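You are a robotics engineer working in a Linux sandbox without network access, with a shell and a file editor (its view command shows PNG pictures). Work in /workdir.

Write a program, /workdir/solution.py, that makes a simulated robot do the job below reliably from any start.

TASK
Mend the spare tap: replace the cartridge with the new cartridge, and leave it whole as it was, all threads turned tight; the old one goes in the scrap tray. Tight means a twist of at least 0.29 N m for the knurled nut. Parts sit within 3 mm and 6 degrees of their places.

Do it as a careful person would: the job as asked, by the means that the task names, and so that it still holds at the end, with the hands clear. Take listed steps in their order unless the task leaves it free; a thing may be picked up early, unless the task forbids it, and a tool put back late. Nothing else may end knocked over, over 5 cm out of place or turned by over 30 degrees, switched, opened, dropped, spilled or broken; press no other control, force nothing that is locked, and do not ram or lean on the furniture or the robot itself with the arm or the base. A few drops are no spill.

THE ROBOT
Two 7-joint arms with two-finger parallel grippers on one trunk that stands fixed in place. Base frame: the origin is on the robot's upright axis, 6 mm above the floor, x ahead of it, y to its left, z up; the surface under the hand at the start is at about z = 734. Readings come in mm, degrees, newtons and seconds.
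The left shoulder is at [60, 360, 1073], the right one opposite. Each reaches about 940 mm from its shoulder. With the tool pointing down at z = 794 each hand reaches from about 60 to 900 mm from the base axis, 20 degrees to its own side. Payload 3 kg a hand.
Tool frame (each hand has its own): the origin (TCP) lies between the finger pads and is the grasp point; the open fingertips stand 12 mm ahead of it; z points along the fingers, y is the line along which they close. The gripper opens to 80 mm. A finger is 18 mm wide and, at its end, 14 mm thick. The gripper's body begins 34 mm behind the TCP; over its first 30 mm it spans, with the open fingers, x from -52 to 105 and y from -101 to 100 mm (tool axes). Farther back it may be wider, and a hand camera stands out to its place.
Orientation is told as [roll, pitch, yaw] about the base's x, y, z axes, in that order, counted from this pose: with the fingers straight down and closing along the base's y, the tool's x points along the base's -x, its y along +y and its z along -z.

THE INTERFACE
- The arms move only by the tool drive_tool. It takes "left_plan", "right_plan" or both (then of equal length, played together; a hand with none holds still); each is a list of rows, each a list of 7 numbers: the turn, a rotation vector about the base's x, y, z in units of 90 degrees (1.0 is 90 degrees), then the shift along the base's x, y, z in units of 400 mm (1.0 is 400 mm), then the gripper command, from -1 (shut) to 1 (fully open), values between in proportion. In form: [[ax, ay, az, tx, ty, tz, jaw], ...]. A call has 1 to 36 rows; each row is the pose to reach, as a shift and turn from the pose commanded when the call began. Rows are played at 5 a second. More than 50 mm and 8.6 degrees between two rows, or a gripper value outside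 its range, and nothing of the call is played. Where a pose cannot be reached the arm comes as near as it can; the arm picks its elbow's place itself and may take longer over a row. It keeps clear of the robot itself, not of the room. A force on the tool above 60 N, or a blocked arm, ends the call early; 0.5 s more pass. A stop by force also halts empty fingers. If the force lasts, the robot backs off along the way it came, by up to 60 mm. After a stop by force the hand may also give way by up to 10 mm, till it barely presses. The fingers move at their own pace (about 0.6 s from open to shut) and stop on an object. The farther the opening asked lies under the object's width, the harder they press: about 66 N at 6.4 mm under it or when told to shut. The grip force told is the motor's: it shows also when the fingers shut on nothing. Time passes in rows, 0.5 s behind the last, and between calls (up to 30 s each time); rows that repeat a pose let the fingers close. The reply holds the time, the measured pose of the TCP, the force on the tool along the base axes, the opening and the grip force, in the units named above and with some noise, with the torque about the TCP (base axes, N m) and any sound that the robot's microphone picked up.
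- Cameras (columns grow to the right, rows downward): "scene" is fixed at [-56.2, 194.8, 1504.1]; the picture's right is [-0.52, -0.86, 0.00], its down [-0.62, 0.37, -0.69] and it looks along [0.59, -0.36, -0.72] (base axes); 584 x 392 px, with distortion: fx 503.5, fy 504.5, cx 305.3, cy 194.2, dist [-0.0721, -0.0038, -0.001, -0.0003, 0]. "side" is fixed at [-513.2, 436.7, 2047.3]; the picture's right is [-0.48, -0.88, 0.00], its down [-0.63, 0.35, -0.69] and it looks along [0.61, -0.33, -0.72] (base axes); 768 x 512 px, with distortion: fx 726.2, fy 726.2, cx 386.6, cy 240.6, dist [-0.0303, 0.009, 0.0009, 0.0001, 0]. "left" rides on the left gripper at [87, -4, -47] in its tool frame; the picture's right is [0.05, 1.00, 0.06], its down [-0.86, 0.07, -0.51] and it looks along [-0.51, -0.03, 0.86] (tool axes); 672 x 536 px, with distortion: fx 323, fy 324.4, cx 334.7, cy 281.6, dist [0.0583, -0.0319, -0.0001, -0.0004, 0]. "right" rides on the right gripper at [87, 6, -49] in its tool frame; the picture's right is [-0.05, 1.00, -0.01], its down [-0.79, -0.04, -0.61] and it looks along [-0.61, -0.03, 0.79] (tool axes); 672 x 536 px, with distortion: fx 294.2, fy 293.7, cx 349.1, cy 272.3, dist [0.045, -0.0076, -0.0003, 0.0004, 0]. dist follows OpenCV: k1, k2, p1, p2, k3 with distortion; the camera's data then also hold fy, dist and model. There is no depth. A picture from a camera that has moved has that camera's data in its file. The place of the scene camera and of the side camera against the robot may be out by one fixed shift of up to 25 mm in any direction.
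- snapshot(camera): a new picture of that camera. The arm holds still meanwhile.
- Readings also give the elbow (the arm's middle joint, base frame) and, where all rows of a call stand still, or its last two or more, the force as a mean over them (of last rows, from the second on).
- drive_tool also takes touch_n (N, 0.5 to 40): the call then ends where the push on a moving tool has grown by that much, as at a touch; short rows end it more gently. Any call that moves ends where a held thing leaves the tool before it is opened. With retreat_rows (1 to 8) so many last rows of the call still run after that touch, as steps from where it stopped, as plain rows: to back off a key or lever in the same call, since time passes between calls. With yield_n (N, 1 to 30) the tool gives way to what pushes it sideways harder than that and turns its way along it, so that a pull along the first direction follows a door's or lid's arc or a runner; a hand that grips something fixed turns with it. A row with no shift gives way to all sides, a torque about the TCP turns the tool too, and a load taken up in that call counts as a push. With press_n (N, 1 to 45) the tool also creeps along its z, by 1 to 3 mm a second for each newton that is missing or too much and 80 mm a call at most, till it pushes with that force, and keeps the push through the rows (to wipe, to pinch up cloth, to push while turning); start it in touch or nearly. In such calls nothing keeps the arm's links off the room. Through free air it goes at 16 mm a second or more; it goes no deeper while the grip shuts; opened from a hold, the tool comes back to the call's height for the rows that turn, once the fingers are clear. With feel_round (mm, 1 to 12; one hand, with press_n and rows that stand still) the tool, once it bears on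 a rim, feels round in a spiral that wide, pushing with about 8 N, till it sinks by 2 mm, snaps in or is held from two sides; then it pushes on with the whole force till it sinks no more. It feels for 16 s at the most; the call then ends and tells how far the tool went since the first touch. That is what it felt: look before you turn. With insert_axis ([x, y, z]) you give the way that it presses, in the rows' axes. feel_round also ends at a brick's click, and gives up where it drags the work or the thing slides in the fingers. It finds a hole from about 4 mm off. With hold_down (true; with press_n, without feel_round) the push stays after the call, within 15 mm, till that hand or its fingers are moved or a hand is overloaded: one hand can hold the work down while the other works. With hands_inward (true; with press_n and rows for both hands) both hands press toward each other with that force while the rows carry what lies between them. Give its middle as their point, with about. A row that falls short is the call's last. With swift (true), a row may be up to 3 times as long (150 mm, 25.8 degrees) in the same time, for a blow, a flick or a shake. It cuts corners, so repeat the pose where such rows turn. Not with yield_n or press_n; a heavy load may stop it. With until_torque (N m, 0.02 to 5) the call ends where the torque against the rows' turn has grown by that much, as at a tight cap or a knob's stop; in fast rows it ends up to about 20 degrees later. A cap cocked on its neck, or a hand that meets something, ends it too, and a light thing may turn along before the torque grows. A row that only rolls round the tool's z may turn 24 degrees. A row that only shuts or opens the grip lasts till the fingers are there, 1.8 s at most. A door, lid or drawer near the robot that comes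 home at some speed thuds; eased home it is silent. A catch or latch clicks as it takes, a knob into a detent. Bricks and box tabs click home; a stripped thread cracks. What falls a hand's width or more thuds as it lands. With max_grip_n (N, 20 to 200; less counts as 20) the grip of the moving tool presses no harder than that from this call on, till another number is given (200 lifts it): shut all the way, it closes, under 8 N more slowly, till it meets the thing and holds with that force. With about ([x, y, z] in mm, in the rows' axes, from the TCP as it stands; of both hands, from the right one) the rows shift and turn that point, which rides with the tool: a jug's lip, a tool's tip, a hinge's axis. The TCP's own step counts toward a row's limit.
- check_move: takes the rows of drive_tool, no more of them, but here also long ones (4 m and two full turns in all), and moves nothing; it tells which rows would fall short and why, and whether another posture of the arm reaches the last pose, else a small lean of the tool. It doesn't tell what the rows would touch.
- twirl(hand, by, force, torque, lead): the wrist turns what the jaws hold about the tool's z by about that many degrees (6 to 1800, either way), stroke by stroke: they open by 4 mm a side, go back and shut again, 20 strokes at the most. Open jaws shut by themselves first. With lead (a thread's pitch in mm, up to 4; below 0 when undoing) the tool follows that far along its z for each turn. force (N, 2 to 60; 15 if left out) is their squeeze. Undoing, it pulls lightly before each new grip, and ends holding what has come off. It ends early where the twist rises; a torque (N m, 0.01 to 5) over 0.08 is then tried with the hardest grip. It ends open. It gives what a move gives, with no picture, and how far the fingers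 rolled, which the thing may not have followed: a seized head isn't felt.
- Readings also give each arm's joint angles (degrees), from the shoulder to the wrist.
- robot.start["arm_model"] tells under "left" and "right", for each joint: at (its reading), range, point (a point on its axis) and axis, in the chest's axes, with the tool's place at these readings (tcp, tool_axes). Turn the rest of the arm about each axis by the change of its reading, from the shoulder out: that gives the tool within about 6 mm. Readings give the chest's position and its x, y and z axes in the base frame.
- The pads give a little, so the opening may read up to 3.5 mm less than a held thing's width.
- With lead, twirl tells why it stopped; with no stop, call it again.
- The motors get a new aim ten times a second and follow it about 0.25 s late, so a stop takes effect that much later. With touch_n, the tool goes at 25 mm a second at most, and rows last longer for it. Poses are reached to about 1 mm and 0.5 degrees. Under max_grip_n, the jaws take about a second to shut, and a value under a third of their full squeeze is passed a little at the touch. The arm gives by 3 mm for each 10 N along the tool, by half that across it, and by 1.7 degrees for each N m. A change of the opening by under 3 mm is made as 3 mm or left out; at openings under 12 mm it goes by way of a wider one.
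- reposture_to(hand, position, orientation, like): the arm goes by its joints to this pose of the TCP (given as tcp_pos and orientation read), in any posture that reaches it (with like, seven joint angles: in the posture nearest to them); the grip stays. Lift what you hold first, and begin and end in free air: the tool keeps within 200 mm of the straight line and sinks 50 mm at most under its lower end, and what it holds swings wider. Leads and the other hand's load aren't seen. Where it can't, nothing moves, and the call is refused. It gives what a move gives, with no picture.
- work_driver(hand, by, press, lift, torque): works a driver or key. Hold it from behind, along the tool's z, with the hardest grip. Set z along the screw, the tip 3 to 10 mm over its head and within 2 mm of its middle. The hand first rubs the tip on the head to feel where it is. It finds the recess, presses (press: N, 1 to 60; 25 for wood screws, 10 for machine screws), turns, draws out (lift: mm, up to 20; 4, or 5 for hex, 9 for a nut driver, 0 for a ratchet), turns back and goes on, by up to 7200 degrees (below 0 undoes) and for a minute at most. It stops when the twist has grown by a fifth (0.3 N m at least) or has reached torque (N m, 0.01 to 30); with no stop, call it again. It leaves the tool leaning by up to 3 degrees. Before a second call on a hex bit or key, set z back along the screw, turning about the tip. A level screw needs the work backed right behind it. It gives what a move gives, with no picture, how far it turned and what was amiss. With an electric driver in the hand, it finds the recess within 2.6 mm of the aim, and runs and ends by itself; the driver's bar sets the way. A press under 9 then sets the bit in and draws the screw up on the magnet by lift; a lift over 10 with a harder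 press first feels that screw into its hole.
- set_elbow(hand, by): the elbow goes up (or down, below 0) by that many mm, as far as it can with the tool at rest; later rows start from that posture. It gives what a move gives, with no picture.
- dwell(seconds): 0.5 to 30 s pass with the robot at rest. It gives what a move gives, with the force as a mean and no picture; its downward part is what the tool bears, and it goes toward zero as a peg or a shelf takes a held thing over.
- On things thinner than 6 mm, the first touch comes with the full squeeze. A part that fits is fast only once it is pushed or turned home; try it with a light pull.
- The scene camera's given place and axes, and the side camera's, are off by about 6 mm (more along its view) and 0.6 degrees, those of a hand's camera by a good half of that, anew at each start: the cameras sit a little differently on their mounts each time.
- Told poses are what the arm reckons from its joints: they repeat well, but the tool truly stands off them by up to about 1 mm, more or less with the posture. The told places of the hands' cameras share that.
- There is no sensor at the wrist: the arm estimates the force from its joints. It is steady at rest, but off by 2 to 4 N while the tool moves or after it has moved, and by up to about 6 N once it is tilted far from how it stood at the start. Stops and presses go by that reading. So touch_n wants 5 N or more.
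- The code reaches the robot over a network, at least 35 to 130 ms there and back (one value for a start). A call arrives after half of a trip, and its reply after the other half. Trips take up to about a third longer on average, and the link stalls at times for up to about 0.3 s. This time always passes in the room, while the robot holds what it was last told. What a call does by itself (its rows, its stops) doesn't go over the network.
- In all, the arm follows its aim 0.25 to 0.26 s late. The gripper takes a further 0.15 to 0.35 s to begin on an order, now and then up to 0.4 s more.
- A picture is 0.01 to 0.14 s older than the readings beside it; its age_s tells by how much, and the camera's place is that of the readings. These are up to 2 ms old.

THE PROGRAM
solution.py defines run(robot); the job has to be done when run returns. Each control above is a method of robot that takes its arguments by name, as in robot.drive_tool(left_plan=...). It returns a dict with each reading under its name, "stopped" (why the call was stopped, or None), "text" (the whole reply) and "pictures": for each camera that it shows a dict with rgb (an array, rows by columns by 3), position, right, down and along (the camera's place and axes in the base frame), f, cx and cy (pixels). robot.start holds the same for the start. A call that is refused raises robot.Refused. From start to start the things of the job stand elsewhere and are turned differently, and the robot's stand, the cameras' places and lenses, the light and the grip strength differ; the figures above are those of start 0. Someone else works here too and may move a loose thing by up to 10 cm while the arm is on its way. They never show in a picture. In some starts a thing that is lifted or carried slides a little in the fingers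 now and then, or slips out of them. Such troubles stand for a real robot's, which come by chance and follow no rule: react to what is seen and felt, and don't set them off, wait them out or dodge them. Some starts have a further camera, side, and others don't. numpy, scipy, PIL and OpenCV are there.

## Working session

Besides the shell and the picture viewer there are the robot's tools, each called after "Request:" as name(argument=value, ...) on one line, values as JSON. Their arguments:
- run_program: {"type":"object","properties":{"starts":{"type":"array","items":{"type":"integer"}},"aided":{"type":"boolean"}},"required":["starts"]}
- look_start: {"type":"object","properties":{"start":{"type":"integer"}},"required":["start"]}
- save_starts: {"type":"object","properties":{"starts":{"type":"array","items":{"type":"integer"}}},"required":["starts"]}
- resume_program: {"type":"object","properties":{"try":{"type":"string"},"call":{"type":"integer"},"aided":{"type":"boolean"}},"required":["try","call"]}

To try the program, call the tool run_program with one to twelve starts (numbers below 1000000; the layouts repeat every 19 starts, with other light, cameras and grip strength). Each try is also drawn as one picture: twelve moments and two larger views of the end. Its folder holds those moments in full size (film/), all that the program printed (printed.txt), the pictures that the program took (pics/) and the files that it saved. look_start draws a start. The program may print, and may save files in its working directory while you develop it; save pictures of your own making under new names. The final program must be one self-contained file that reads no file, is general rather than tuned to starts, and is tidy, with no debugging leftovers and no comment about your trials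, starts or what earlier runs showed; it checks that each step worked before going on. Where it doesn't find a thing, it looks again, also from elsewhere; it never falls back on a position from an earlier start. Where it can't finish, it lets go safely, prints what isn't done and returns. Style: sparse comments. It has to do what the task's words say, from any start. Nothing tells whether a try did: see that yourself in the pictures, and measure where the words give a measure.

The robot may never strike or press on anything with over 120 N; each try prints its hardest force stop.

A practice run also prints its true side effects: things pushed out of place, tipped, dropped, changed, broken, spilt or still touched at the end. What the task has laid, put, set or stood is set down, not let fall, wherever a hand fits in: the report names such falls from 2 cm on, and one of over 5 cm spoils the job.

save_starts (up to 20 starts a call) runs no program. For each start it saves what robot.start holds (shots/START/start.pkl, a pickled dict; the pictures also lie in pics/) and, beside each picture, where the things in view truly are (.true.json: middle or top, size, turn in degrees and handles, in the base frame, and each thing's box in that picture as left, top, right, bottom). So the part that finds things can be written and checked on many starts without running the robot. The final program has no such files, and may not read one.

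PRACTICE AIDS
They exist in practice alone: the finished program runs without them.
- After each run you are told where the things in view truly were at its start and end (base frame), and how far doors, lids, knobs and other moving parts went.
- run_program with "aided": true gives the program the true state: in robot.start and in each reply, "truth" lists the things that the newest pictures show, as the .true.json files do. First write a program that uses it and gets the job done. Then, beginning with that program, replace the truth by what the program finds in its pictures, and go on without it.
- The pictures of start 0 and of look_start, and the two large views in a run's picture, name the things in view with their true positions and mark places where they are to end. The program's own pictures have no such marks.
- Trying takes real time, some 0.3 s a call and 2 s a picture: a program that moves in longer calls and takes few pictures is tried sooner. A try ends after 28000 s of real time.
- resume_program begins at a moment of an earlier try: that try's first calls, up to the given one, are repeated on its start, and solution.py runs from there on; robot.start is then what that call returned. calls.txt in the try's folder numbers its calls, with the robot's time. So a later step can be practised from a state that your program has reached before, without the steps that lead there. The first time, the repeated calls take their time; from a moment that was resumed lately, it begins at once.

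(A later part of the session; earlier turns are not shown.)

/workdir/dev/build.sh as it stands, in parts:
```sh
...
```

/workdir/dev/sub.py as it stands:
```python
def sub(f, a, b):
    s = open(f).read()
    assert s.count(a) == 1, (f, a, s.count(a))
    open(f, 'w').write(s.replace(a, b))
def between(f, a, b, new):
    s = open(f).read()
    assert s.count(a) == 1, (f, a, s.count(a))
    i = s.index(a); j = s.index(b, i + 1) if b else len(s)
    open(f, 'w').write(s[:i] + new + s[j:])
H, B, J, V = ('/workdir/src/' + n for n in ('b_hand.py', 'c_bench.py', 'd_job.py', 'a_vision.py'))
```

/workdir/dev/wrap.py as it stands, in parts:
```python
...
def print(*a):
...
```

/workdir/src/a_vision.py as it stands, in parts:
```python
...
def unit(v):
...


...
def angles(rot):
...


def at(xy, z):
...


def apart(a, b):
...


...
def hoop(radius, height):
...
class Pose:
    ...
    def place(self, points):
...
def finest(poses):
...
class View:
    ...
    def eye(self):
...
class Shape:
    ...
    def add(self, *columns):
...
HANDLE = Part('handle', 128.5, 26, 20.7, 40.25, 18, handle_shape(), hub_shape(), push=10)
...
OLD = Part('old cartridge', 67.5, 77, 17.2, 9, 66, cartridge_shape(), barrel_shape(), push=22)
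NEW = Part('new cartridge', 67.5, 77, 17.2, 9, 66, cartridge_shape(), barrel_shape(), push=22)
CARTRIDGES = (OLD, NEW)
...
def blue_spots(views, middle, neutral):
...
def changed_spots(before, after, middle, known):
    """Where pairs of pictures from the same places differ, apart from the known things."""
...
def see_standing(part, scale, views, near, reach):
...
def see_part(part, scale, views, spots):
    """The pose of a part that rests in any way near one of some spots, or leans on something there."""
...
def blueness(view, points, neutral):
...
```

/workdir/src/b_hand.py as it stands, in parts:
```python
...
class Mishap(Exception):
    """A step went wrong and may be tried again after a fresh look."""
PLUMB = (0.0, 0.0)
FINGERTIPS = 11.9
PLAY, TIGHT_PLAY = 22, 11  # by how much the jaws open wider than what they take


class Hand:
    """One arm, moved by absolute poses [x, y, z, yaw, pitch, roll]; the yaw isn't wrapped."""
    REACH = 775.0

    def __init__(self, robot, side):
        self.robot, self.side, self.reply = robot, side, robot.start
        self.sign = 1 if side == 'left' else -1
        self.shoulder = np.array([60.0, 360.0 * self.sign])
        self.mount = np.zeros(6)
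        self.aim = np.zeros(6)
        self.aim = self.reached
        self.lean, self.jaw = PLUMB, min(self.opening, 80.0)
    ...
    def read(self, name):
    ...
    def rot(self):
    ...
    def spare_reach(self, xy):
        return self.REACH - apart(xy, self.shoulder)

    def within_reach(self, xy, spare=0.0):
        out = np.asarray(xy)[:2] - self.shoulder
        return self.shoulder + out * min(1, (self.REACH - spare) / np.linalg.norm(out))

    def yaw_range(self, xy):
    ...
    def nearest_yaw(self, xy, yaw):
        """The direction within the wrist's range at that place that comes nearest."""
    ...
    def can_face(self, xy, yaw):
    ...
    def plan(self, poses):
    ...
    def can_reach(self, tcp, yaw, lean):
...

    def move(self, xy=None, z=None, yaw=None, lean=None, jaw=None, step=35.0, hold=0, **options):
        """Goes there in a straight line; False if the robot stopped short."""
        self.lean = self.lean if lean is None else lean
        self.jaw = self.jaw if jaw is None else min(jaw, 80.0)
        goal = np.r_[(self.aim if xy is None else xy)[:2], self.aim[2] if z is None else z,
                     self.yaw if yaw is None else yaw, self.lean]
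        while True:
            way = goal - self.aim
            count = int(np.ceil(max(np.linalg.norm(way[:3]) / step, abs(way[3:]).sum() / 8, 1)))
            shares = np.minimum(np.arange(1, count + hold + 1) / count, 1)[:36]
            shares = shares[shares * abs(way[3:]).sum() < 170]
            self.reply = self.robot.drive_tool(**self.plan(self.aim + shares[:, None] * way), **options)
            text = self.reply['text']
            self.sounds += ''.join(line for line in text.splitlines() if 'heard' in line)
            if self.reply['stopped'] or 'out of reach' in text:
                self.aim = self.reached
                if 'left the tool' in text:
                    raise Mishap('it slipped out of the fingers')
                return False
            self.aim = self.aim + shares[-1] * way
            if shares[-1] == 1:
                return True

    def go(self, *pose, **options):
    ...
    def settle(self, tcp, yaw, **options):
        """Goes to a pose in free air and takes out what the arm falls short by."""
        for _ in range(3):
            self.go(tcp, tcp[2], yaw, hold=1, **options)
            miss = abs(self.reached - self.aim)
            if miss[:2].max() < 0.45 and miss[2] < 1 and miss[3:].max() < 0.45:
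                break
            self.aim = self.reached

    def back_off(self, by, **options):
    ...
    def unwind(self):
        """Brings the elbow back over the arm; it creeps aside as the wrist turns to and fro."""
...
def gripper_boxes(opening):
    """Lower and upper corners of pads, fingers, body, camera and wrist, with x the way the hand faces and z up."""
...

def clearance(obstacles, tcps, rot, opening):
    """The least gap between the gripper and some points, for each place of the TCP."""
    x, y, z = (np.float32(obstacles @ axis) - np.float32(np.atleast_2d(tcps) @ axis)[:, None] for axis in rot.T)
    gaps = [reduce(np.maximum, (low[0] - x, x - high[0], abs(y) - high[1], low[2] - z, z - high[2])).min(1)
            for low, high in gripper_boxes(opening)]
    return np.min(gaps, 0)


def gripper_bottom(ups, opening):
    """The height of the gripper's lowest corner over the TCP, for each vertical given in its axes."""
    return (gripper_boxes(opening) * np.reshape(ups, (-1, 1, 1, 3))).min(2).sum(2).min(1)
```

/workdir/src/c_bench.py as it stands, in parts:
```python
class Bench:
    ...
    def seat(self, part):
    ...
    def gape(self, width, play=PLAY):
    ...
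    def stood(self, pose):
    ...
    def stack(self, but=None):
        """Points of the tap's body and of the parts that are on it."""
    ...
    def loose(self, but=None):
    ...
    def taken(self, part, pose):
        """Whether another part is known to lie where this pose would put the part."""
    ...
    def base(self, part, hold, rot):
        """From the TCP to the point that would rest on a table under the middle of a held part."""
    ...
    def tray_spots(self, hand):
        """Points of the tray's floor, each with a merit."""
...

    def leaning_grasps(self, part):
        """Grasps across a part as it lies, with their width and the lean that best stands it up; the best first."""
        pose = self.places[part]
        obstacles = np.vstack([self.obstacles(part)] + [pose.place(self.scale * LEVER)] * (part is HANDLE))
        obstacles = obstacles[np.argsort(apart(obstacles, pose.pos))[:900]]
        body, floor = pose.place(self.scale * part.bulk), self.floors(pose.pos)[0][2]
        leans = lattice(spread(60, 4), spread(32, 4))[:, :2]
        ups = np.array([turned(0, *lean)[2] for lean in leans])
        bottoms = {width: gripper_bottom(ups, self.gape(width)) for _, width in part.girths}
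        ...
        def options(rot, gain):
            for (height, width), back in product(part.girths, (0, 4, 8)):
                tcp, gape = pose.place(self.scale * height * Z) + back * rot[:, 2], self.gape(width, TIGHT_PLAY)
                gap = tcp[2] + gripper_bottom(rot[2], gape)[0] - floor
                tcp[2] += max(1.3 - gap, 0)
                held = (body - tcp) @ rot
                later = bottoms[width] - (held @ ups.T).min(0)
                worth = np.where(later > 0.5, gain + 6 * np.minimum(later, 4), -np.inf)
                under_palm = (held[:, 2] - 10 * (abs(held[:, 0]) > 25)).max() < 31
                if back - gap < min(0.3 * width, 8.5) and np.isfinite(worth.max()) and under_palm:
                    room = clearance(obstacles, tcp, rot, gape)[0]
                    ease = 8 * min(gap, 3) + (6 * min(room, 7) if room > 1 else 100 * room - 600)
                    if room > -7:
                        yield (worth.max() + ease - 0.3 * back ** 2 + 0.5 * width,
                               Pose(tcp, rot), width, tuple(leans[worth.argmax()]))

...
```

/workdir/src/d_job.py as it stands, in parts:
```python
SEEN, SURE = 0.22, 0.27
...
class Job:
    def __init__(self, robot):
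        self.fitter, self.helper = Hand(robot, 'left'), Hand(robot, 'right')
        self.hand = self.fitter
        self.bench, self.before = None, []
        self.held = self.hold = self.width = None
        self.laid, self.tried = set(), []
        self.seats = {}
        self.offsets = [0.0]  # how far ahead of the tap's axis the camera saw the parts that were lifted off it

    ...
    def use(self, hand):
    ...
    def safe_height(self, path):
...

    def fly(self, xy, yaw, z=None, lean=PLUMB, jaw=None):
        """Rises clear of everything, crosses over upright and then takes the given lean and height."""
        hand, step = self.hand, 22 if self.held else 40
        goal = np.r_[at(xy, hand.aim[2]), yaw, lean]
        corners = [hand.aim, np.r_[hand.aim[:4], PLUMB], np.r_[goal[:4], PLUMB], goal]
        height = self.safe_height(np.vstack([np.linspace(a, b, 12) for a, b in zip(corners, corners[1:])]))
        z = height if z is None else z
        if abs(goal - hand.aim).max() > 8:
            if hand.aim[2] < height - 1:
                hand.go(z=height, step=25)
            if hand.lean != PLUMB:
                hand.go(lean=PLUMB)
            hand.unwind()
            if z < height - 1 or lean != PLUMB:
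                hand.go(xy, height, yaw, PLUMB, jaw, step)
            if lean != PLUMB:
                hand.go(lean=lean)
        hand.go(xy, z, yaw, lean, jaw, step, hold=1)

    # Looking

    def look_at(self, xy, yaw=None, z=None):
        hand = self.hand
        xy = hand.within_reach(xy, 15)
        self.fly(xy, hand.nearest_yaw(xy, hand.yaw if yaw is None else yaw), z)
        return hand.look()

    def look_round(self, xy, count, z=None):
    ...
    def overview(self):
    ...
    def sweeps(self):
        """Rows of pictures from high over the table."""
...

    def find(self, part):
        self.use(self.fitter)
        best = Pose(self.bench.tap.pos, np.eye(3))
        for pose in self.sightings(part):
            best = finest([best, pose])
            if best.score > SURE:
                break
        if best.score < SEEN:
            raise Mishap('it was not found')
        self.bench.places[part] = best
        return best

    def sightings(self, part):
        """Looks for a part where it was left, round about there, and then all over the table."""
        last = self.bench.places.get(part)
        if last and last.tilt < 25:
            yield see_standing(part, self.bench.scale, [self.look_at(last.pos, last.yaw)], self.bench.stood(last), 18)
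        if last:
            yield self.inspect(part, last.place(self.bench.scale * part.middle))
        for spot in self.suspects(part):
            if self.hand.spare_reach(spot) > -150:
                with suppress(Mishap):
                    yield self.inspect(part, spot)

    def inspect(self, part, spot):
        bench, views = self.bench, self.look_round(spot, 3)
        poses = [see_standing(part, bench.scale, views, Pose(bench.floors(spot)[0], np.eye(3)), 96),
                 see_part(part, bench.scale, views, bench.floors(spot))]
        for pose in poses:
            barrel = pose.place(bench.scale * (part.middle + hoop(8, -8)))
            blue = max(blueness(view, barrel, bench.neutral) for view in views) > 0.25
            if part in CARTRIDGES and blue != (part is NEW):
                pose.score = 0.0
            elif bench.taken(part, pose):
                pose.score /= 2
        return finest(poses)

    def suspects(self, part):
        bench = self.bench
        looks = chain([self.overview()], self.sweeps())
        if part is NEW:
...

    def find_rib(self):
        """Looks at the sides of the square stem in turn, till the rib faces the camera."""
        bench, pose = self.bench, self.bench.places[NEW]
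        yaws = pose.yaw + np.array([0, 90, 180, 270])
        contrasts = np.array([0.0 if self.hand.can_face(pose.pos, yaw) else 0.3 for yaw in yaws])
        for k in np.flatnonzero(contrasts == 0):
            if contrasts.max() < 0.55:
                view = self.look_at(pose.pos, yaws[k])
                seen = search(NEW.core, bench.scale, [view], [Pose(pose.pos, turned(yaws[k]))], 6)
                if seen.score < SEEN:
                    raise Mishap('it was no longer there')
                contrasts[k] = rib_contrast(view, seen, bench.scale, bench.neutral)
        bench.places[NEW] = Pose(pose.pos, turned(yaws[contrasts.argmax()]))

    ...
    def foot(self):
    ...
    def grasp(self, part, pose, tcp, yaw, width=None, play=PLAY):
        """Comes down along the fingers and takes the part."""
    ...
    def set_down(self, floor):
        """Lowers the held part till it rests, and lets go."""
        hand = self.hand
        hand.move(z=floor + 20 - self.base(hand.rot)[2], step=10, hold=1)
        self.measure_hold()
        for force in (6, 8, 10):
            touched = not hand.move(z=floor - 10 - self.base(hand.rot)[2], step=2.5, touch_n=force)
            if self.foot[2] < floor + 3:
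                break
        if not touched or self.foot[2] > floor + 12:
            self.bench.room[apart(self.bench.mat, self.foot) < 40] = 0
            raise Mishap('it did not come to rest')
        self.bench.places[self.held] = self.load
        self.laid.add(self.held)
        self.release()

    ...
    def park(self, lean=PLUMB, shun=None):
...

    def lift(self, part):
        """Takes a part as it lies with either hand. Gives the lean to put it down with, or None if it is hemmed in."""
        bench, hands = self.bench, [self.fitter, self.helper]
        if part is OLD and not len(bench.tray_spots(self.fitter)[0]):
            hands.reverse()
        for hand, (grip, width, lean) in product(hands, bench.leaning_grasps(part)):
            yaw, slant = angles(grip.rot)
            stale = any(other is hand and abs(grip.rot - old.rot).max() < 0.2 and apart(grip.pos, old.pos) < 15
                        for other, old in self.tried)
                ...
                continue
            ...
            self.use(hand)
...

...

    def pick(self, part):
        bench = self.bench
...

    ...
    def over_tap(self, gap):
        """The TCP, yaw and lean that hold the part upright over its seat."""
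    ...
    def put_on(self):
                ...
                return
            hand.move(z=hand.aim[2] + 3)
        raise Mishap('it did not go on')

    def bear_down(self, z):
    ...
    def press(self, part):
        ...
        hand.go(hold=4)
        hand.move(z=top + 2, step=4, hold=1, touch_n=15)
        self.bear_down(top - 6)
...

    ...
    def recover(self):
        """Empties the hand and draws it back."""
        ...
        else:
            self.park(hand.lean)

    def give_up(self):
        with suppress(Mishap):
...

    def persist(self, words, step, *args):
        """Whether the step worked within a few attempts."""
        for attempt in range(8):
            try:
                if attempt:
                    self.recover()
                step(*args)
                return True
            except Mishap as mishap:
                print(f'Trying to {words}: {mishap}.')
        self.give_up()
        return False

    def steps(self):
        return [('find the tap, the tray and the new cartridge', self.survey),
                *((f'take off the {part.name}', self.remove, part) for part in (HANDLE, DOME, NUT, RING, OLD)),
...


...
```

```bash
cd /workdir && python3 dev/ev.py runs/027_start50 2>&1 | cut -c1-220 | head -60; grep -n -i "above 60\|force on the tool\b.*limit\|overload\|too high" runs/027_start50/log.txt | cut -c1-260 | head
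```

```text
== runs/027_start50
55 ** DROP handle park [2, 7, 149]
81 find(1) handle = <[550,203,760] y47 t176 s0.37> TRUE [572,228,748] y48 t174
191 ** DROP old park [-7, 10, 100]
284 find(9) old = <[408,4,751] y32 t90 s0.26> TRUE [377,-15,752] y32 t90
293 !! shift old ('the fingers met something') TRUE [377,-15,752] y32 t90
345 find(5) old = <[408,4,751] y32 t90 s0.27> TRUE [377,-15,752] y32 t90
352 !! shift old ('the left arm was stopped on its way') TRUE [377,-15,752] y32 t90
383 find(3) old = <[408,4,752] y31 t88 s0.29> TRUE [377,-15,752] y32 t90
573 find(10) old = <[408,4,751] y32 t90 s0.26> TRUE [377,-15,752] y32 t90
747 find(7) old = <[407,4,753] y31 t88 s0.32> TRUE [377,-15,752] y32 t90
895 !! pick ring ('it was no longer there') TRUE [380,-170,739] y-45 t0
905 find(1) ring = <[381,-170,735] y0 s0.51> TRUE [380,-170,739] y-45 t0
1052 !! park None ('it slipped out of the fingers')
1088 find(2) handle = <[316,-211,735] y35 s0.48> TRUE [290,-229,750] y35 t0
1170 !! inspect old ('the left arm was stopped on its way') TRUE [377,-15,752] y32 t90
1194 find(2) old = <[408,4,751] y32 t90 s0.27> TRUE [377,-15,752] y32 t90
1628 find(6) old = <[407,4,753] y32 t88 s0.31> TRUE [377,-15,752] y32 t90
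1740 !! shift old ('neither hand can get at it') TRUE [377,-15,752] y32 t90
444:352 l lift t=790.7 p=[334.0,-42.2,813.0] o=[0.0,24.8,-147.6] F=[-2.8,1.7,1.8] Tz=-0.07 j=[35,23,24,134,-57,42,-40] w=18.9 g=0 stops so far: 1, the hardest at 64 N stopped in row 4 (left hand): the force on the tool passed its limit at 64 N (the readings ar
617:482 l lift t=1137.4 p=[356.9,-29.7,822.8] o=[0.1,-0.2,-147.7] F=[-0.6,1.6,5.5] Tz=0.1 j=[11,23,38,138,-31,27,-73] w=16.1 g=0 stops so far: 2, the hardest at 107 N stopped in row 4 (left hand): the force on the tool passed its limit at 107 N (the readings a
749:579 l lift t=1414.3 p=[380.5,-13.7,816.7] o=[0.2,4.7,-147.8] F=[0.0,1.5,4.4] Tz=-0.04 j=[24,21,23,138,-31,25,-74] w=42.7 g=0 stops so far: 3, the hardest at 107 N stopped in row 4 (left hand): the force on the tool passed its limit at 60 N (the readings ar
878:675 l lift t=1687.8 p=[369.2,-20.2,819.1] o=[0.5,15.4,32.2] F=[1.5,2.8,6.7] Tz=0.44 j=[9,24,37,137,1,28,75] w=19.6 g=0 stops so far: 4, the hardest at 107 N stopped in row 4 (left hand): the force on the tool passed its limit at 69 N (the readings are from
1745:1342 l grasp t=3276.3 p=[331.4,-46.0,808.8] o=[-0.7,-30.9,32.8] F=[-3.4,-2.4,4.3] Tz=0.22 j=[129,46,-59,136,19,28,91] w=19.1 g=0 stops so far: 5, the hardest at 107 N stopped in row 2 (left hand): the force on the tool passed its limit at 70 N (the readin
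1851:1422 l lift t=3488.7 p=[335.0,-42.1,813.5] o=[0.3,25.1,-147.7] F=[-3.2,-2.6,5.2] Tz=0.02 j=[53,20,7,135,-50,37,-44] w=16.3 g=0 stops so far: 6, the hardest at 107 N stopped in row 4 (left hand): the force on the tool passed its limit at 98 N (the readings
1980:1520 r grasp t=3759.2 p=[330.0,-43.1,808.8] o=[-0.5,-30.9,32.3] F=[-0.1,0.3,5.1] Tz=0.0 j=[-90,-26,147,164,4,-33,28] w=19.8 g=0 right hand out of reach, approached as far as the arm can: row 2 (row 2: joint 6 at its end (1 is at the shoul stops so far: 7,
```

```bash
cd /workdir; cat dev/ev.py dev/seg.sh; cat dev/t/lib2.py
```

```text
"""ev.py runs... : the mishaps of runs, with the truth beside each find"""
import sys, re
for run in sys.argv[1:]:
    print('==', run); truth = {}; n = 0; last = None; reps = 0; k = 0; shown = {}
    for l in open(run + '/log.txt'):
        l = l.rstrip()
        if not l.startswith(' '):
            m = re.match(r'\d+', l)
            n = m[0] if m else n
            for a, c, y, t in re.findall(r'(\w+):\[([^\]]*)\] y(-?\d+) t(\d+)', l): truth[a] = f'[{c}] y{y} t{t}'.replace(', ', ',')
            continue
        o = None
        if '> inspect' in l: k += 1
        if 'DROP' in l and '**' in l: o = re.sub(r'\.\d', '', l.strip())
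        elif l.startswith('  !!') and 'DROP' not in l: o = re.sub(r'<.*>|\[.*\]|Mishap', '', l.strip())
        elif l.startswith('  > find ') and k: o = f'find({k}) ' + re.sub(r'\.\d\b', '', l.split(None, 2)[2]).replace(', ', ',')
        elif l.startswith('  > shift'): o = 'shifted ' + l.split()[2]
        if o:
            name = re.search(r'handle|dome|nut|ring|old|new', l.replace('hold', ''))
            if name and 'DROP' not in o: o += ' TRUE ' + truth.get(name[0], '?')
            k = 0
            key = re.sub(r'<.*>', '', o); shown[key] = shown.get(key, 0) + 1
            if shown[key] <= 1 + ('TRUE' not in o): print(n, re.sub(' +', ' ', o.replace(' cartridge', '')))
#!/bin/bash
# seg.sh run from to : compact log lines
awk -v a=$2 -v b=$3 '/^[0-9]/{n=$1} n>=a && n<=b' runs/$1/log.txt | grep -v -E "^[0-9]+ look [a-z_]+$|> (recover|remove|see_standing)" | sed -E 's/ Tz=[^ ]*//; s/ j=\[[^]]*\]//; s/stopped in row [0-9]* \([a-z]* hand\): //; s/ t=[0-9.]*//; s/ cartridge//; s/, /,/g; s/ +/ /g' | cut -c1-${4:-210}
import sys, glob, pickle, re, time
exec(''.join(open(f).read() for f in sorted(glob.glob('/workdir/src/[a-z]_*.py'))))
_s = open('/workdir/dev/t/lib.py').read(); exec(_s[_s.index('def load'):])
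def bench_of(run):
    d = pickle.load(open(run + '/state.pk', 'rb'))
    b = Bench(Pose(**d['tap']), d['scale']); b.tray = Pose(**d['tray']); b.places[NEW] = Pose(**d['new'])
    b.neutral, b.mat, b.room, b.cloud, b.mount = d['neutral'], d['mat'], d['room'], d['cloud'], d['mount']
    return b
class FakeRobot:
    start = {f'{s}_{k}': v for s in ('left', 'right') for k, v in dict(tcp_pos=[500, 0, 900], orientation=[0, 0, 0], opening=80).items()}
PARTS = dict(handle=HANDLE, dome=DOME, nut=NUT, ring=RING, old=OLD, new=NEW)
```

```bash
cd /workdir && cat > /tmp/e1.py <<'EOF'
exec(open('/workdir/dev/sub.py').read())
# reach
sub(H, "    REACH = 775.0\n", "    NEAREST, FARTHEST = 280.0, 775.0\n")
sub(H, "        return self.REACH - apart(xy, self.shoulder)\n",
       "        return np.minimum(self.FARTHEST - apart(xy, self.shoulder), apart(xy, self.shoulder) - self.NEAREST)\n")
sub(H, "        return self.shoulder + out * min(1, (self.REACH - spare) / np.linalg.norm(out))\n",
       "        return self.shoulder + unit(out) * np.clip(np.linalg.norm(out), self.NEAREST + spare, self.FARTHEST - spare)\n")
# guarded settle
sub(H, "            self.go(tcp, tcp[2], yaw, hold=1, **options)\n", "            self.go(tcp, tcp[2], yaw, hold=1, touch_n=WARY, **options)\n")
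sub(H, "FINGERTIPS = 11.9\n", "FINGERTIPS = 11.9\nWARY = 15  # the push in newtons that ends a move near other things\n")
between(H, "def clearance(", "def gripper_bottom(", '''def clearance(obstacles, tcps, rot, opening):
    """The least gap between some points and the gripper as it comes in along its fingers, for each place of the TCP."""
    x, y, z = (np.float32(obstacles @ axis) - np.float32(np.atleast_2d(tcps) @ axis)[:, None] for axis in rot.T)
    gaps = [reduce(np.maximum, (low[0] - x, x - high[0], abs(y) - high[1], low[2] - z, z - 300)).min(1)
            for low, high in gripper_boxes(opening)]
    return np.min(gaps, 0)


''')
between(J, "    def fly(", "    # Looking", '''    def fly(self, xy, yaw, z=None, lean=PLUMB, jaw=None):
        """Rises clear of everything, crosses over upright and then takes the given lean and height."""
        hand, step = self.hand, 22 if self.held else 40
        goal = np.r_[at(xy, hand.aim[2]), yaw, lean]
        corners = [hand.aim, np.r_[hand.aim[:4], PLUMB], np.r_[goal[:4], PLUMB], goal]
        height = self.safe_height(np.vstack([np.linspace(a, b, 12) for a, b in zip(corners, corners[1:])]))
        z = height if z is None else z
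        if abs(goal - hand.aim).max() > 8:
            if hand.lean != PLUMB:
                hand.move(z=max(hand.aim[2], height), step=25, touch_n=WARY)
            if hand.lean != PLUMB or hand.aim[2] < height - 1:
                hand.go(z=max(hand.aim[2], height), lean=PLUMB, step=25)
            hand.unwind()
            if z < height - 1 or lean != PLUMB:
                hand.go(xy, height, yaw, PLUMB, jaw, step)
            if lean != PLUMB:
                hand.go(lean=lean)
        hand.go(xy, z, yaw, lean, jaw, step, hold=1, **({'touch_n': WARY} if z < height - 1 else {}))

''')
between(J, "    def find(self, part):", "    def find_rib(", '''    def find(self, part):
        self.use(self.fitter)
        best, last = Pose(self.bench.tap.pos, np.eye(3)), self.bench.places.get(part)
        for pose in self.sightings(part, last):
            best = finest([best, pose])
            unmoved = last and max(apart(best.pos, last.pos), apart(best.place(50 * Z), last.place(50 * Z))) < 3
            if best.score > (SEEN if unmoved else SURE):
                break
        if best.score < SEEN:
            raise Mishap('it was not found')
        self.bench.places[part] = best
        return best

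    def sightings(self, part, last):
        """Looks for a part where it was left, round about there, and then all over the table."""
        if last and last.tilt < 25 and not self.attempt:
            yield see_standing(part, self.bench.scale, [self.look_at(last.pos, last.yaw)], self.bench.stood(last), 18)
        if last:
            yield self.inspect(part, last.place(self.bench.scale * part.middle))
        for spot in self.suspects(part):
            if self.hand.spare_reach(spot) > -150:
                with suppress(Mishap):
                    yield self.inspect(part, spot)

    def inspect(self, part, spot):
        bench, views, floors = self.bench, self.look_round(spot, 3), self.bench.floors(spot)
        standing = see_standing(part, bench.scale, views, Pose(floors[0], np.eye(3)), 96)
        if standing.score > SEEN and apart(standing.pos, spot) > 15:
            floors += bench.floors(standing.pos)
        poses = [standing, see_part(part, bench.scale, views, floors)]
        for pose in poses:
            barrel = pose.place(bench.scale * (part.middle + hoop(8, -8)))
            blue = max(blueness(view, barrel, bench.neutral) for view in views) > 0.25
            if part in CARTRIDGES and blue != (part is NEW):
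                pose.score = 0.0
            elif bench.taken(part, pose):
                pose.score /= 2
        return finest(poses)

    def suspects(self, part):
        bench = self.bench
        looks = chain([self.overview()], self.sweeps())
        if part is NEW:
            for views in looks:
                yield from blue_spots(views, bench.tap.pos, bench.neutral)[:2]
        else:
            known = [bench.stack(part), bench.seat(HANDLE).place(bench.scale * HANDLE.bulk), *bench.loose(part)]
            for before, views in zip(self.before, looks):
                yield from changed_spots(before, views, bench.tap.pos + part.middle, known)

''')
sub(J, "        self.laid, self.tried = set(), []\n", "        self.laid, self.cleared, self.tried, self.attempt = set(), set(), [], 0\n")
between(J, "    def lift(self, part):", "    def pick(", '''    def lift(self, part, room):
        """Takes a part as it lies with either hand. Gives the lean to put it down with, or None if it is hemmed in."""
        bench, hands = self.bench, [self.fitter, self.helper]
        if part is OLD and not len(bench.tray_spots(self.fitter)[0]):
            hands.reverse()
        for hand, (grip, width, lean) in product(hands, bench.leaning_grasps(part, room)):
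            yaw, slant = angles(grip.rot)
            stale = any(other is hand and abs(grip.rot - old.rot).max() < 0.2 and apart(grip.pos, old.pos) < 15
                        for other, old in self.tried)
            if stale or not hand.can_face(grip.pos, yaw) or hand.spare_reach(grip.place(200 * Z)) < 0:
                continue
            self.tried.append((hand, grip))
            self.use(hand)
            yaw, start = hand.nearest_yaw(grip.pos, yaw), grip.place(55 * Z)
            if hand.can_reach(grip.pos, yaw, slant) and hand.can_reach(start, yaw, slant):
                self.fly(start, yaw, start[2], slant, bench.gape(width, TIGHT_PLAY))
                self.grasp(part, bench.places[part], grip.pos, yaw, width, TIGHT_PLAY)
                hand.back_off(55, step=8)
                self.tried.clear()
                return lean
        return None

    def shift(self, part):
        """Puts a part in a better place, standing if there is room for that, or else clears a neighbour away."""
        pose = self.bench.places[part]
        distance = {other: apart(place.pos, pose.pos) for other, place in self.bench.places.items()}
        near = [other for other in sorted(distance, key=distance.get)
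                if distance[other] < 150 and other not in self.cleared | {part, OLD}]
        for room, other in product((1, -4), [part] + near):
            if other is not part:
                self.find(other)
            lean = self.lift(other, room)
            if lean:
                self.cleared.add(other)
                return self.park(lean, None if other is part else pose)
        raise Mishap('neither hand can get at it')

''')
sub(B, "    def leaning_grasps(self, part):", "    def leaning_grasps(self, part, least_room):")
sub(B, "                    if room > -7:\n", "                    if room > least_room:\n")
sub(J, """            hand.move(z=hand.aim[2] + 3)
        raise Mishap('it did not go on')""", """            hand.move(z=hand.aim[2] + 3)
        hand.move(z=self.over_tap(14)[0][2], step=3)
        raise Mishap('it did not go on')""")
between(J, "    def persist(", "    def steps(", '''    def persist(self, words, step, *args):
        """Whether the step worked within a few attempts."""
        self.cleared.clear()
        for self.attempt in range(8):
            try:
                if self.attempt:
                    self.recover()
                step(*args)
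                return True
            except Mishap as mishap:
                print(f'Trying to {words}: {mishap}.')
        self.give_up()
        return False

''')
sub(J, """        if not touched or self.foot[2] > floor + 12:
            self.bench.room[apart(self.bench.mat, self.foot) < 40] = 0
""", """        if not touched or self.foot[2] > floor + 12:
""")
sub(J, """        else:
            self.park(hand.lean)
""", """        else:
            self.bench.room[apart(self.bench.mat, self.foot) < 40] = 0
            self.park(hand.lean)
""")
EOF
python3 /tmp/e1.py && dev/build.sh && grep -n "REACH" src/*.py; sed -n '/def can_reach/,/^$/p' src/b_hand.py; dev/seg.sh 027_start50 1508 1524 230
```

```text
1591 solution.py
    def can_reach(self, tcp, yaw, lean):
        goal = np.r_[tcp, yaw, lean]
        above = np.r_[at(tcp, max(self.aim[2], tcp[2] + 150)), yaw, lean]
        poses = np.vstack([np.linspace(self.aim, above, 9)[1:], goal])
        return 'fall short' not in self.robot.check_move(**self.plan(poses))['text']

 > see_tray [] [468.5,-54.3,735.5] [4.699999809265137,-0.10000000149011612,-0.20000000298023224] = <[365.0,68.2,735.5] y32.7 s0.72> 
1509 l use p=[414.3,54.3,1080.0] o=[-0.2,0.0,32.1] F=[0.8,0.1,1.1] w=79.9 g=0 stops so far: 6,the hardest at 107 N
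1510 l use p=[330.8,539.5,1150.4] o=[-0.2,-0.1,-0.1] F=[-0.4,-0.4,0.8] w=79.9 g=0 stops so far: 6,the hardest at 107 N
1514 r lift p=[330.0,-43.5,914.9] o=[-0.1,0.3,32.2] F=[0.8,-0.9,2.3] w=19.8 g=0 stops so far: 6,the hardest at 107 N
1515 r lift p=[330.3,-43.8,915.0] o=[-0.1,-30.0,32.4] F=[-1.4,-0.1,1.5] w=19.8 g=0 stops so far: 6,the hardest at 107 N
1516 r lift p=[329.5,-43.3,808.6] o=[-0.3,-30.7,32.3] F=[-6.0,-1.7,18.2] w=19.8 g=0 stops so far: 6,the hardest at 107 N
1517 r grasp p=[329.6,-43.4,808.6] o=[-0.3,-30.7,32.3] F=[-5.9,-1.0,17.8] w=19.6 g=0 stops so far: 6,the hardest at 107 N
1518 r grasp p=[329.6,-43.3,808.6] o=[-0.3,-30.7,32.1] F=[-8.0,-3.7,35.1] w=19.8 g=0 stops so far: 6,the hardest at 107 N
1519 r grasp p=[329.8,-43.5,808.7] o=[-0.1,-30.5,32.1] F=[-10.5,-3.0,50.9] w=19.1 g=0 stops so far: 6,the hardest at 107 N
1520 r grasp p=[330.0,-43.1,808.8] o=[-0.5,-30.9,32.3] F=[-0.1,0.3,5.1] w=19.8 g=0 right hand out of reach,approached as far as the arm can: row 2 (row 2: joint 6 at its end (1 is at the shoul stops so far: 7,the hardest at 107 N 
1521 r grasp p=[329.5,-43.1,808.6] o=[-0.4,-30.8,32.2] F=[-3.1,-0.3,3.4] w=19.6 g=0 stops so far: 7,the hardest at 107 N TOUCH
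 !! shift old Mishap('the fingers met something')
 PRINT Trying to see that the old is still in the tray: the fingers met something.
1522 r recover p=[329.1,-42.3,809.2] o=[0.4,-29.9,32.1] F=[-5.7,0.3,2.0] w=33.9 g=0 stops so far: 7,the hardest at 107 N
1523 r recover p=[313.7,-54.1,843.0] o=[0.4,-29.9,31.9] F=[-1.1,-0.9,0.8] w=34.5 g=0 stops so far: 7,the hardest at 107 N
1524 r use p=[313.4,-54.8,1080.8] o=[0.2,-29.5,32.1] F=[0.0,-0.4,1.0] w=34.5 g=0 stops so far: 7,the hardest at 107 N
```

```bash
cd /workdir && cat > /tmp/e2.py <<'EOF'
exec(open('/workdir/dev/sub.py').read())
between(H, "    def can_reach(", "    def move(", '''    def can_reach(self, tcp, yaw, lean):
        above = np.r_[tcp + 150 * Z, yaw]
        poses = np.vstack([np.linspace(self.aim, np.r_[above, PLUMB], 9)[1:], np.r_[above, lean], np.r_[tcp, yaw, lean]])
        return 'fall short' not in self.robot.check_move(**self.plan(poses))['text']

''')
sub(J, "        hand.move(z=floor + 20 - self.base(hand.rot)[2], step=10, hold=1)\n", "        hand.go(z=floor + 20 - self.base(hand.rot)[2], step=10, hold=1, touch_n=WARY)\n")
sub(J, "step=4, hold=1, touch_n=15)", "step=4, hold=1, touch_n=WARY)")
EOF
python3 /tmp/e2.py && dev/build.sh
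```

```text
1590 solution.py
```

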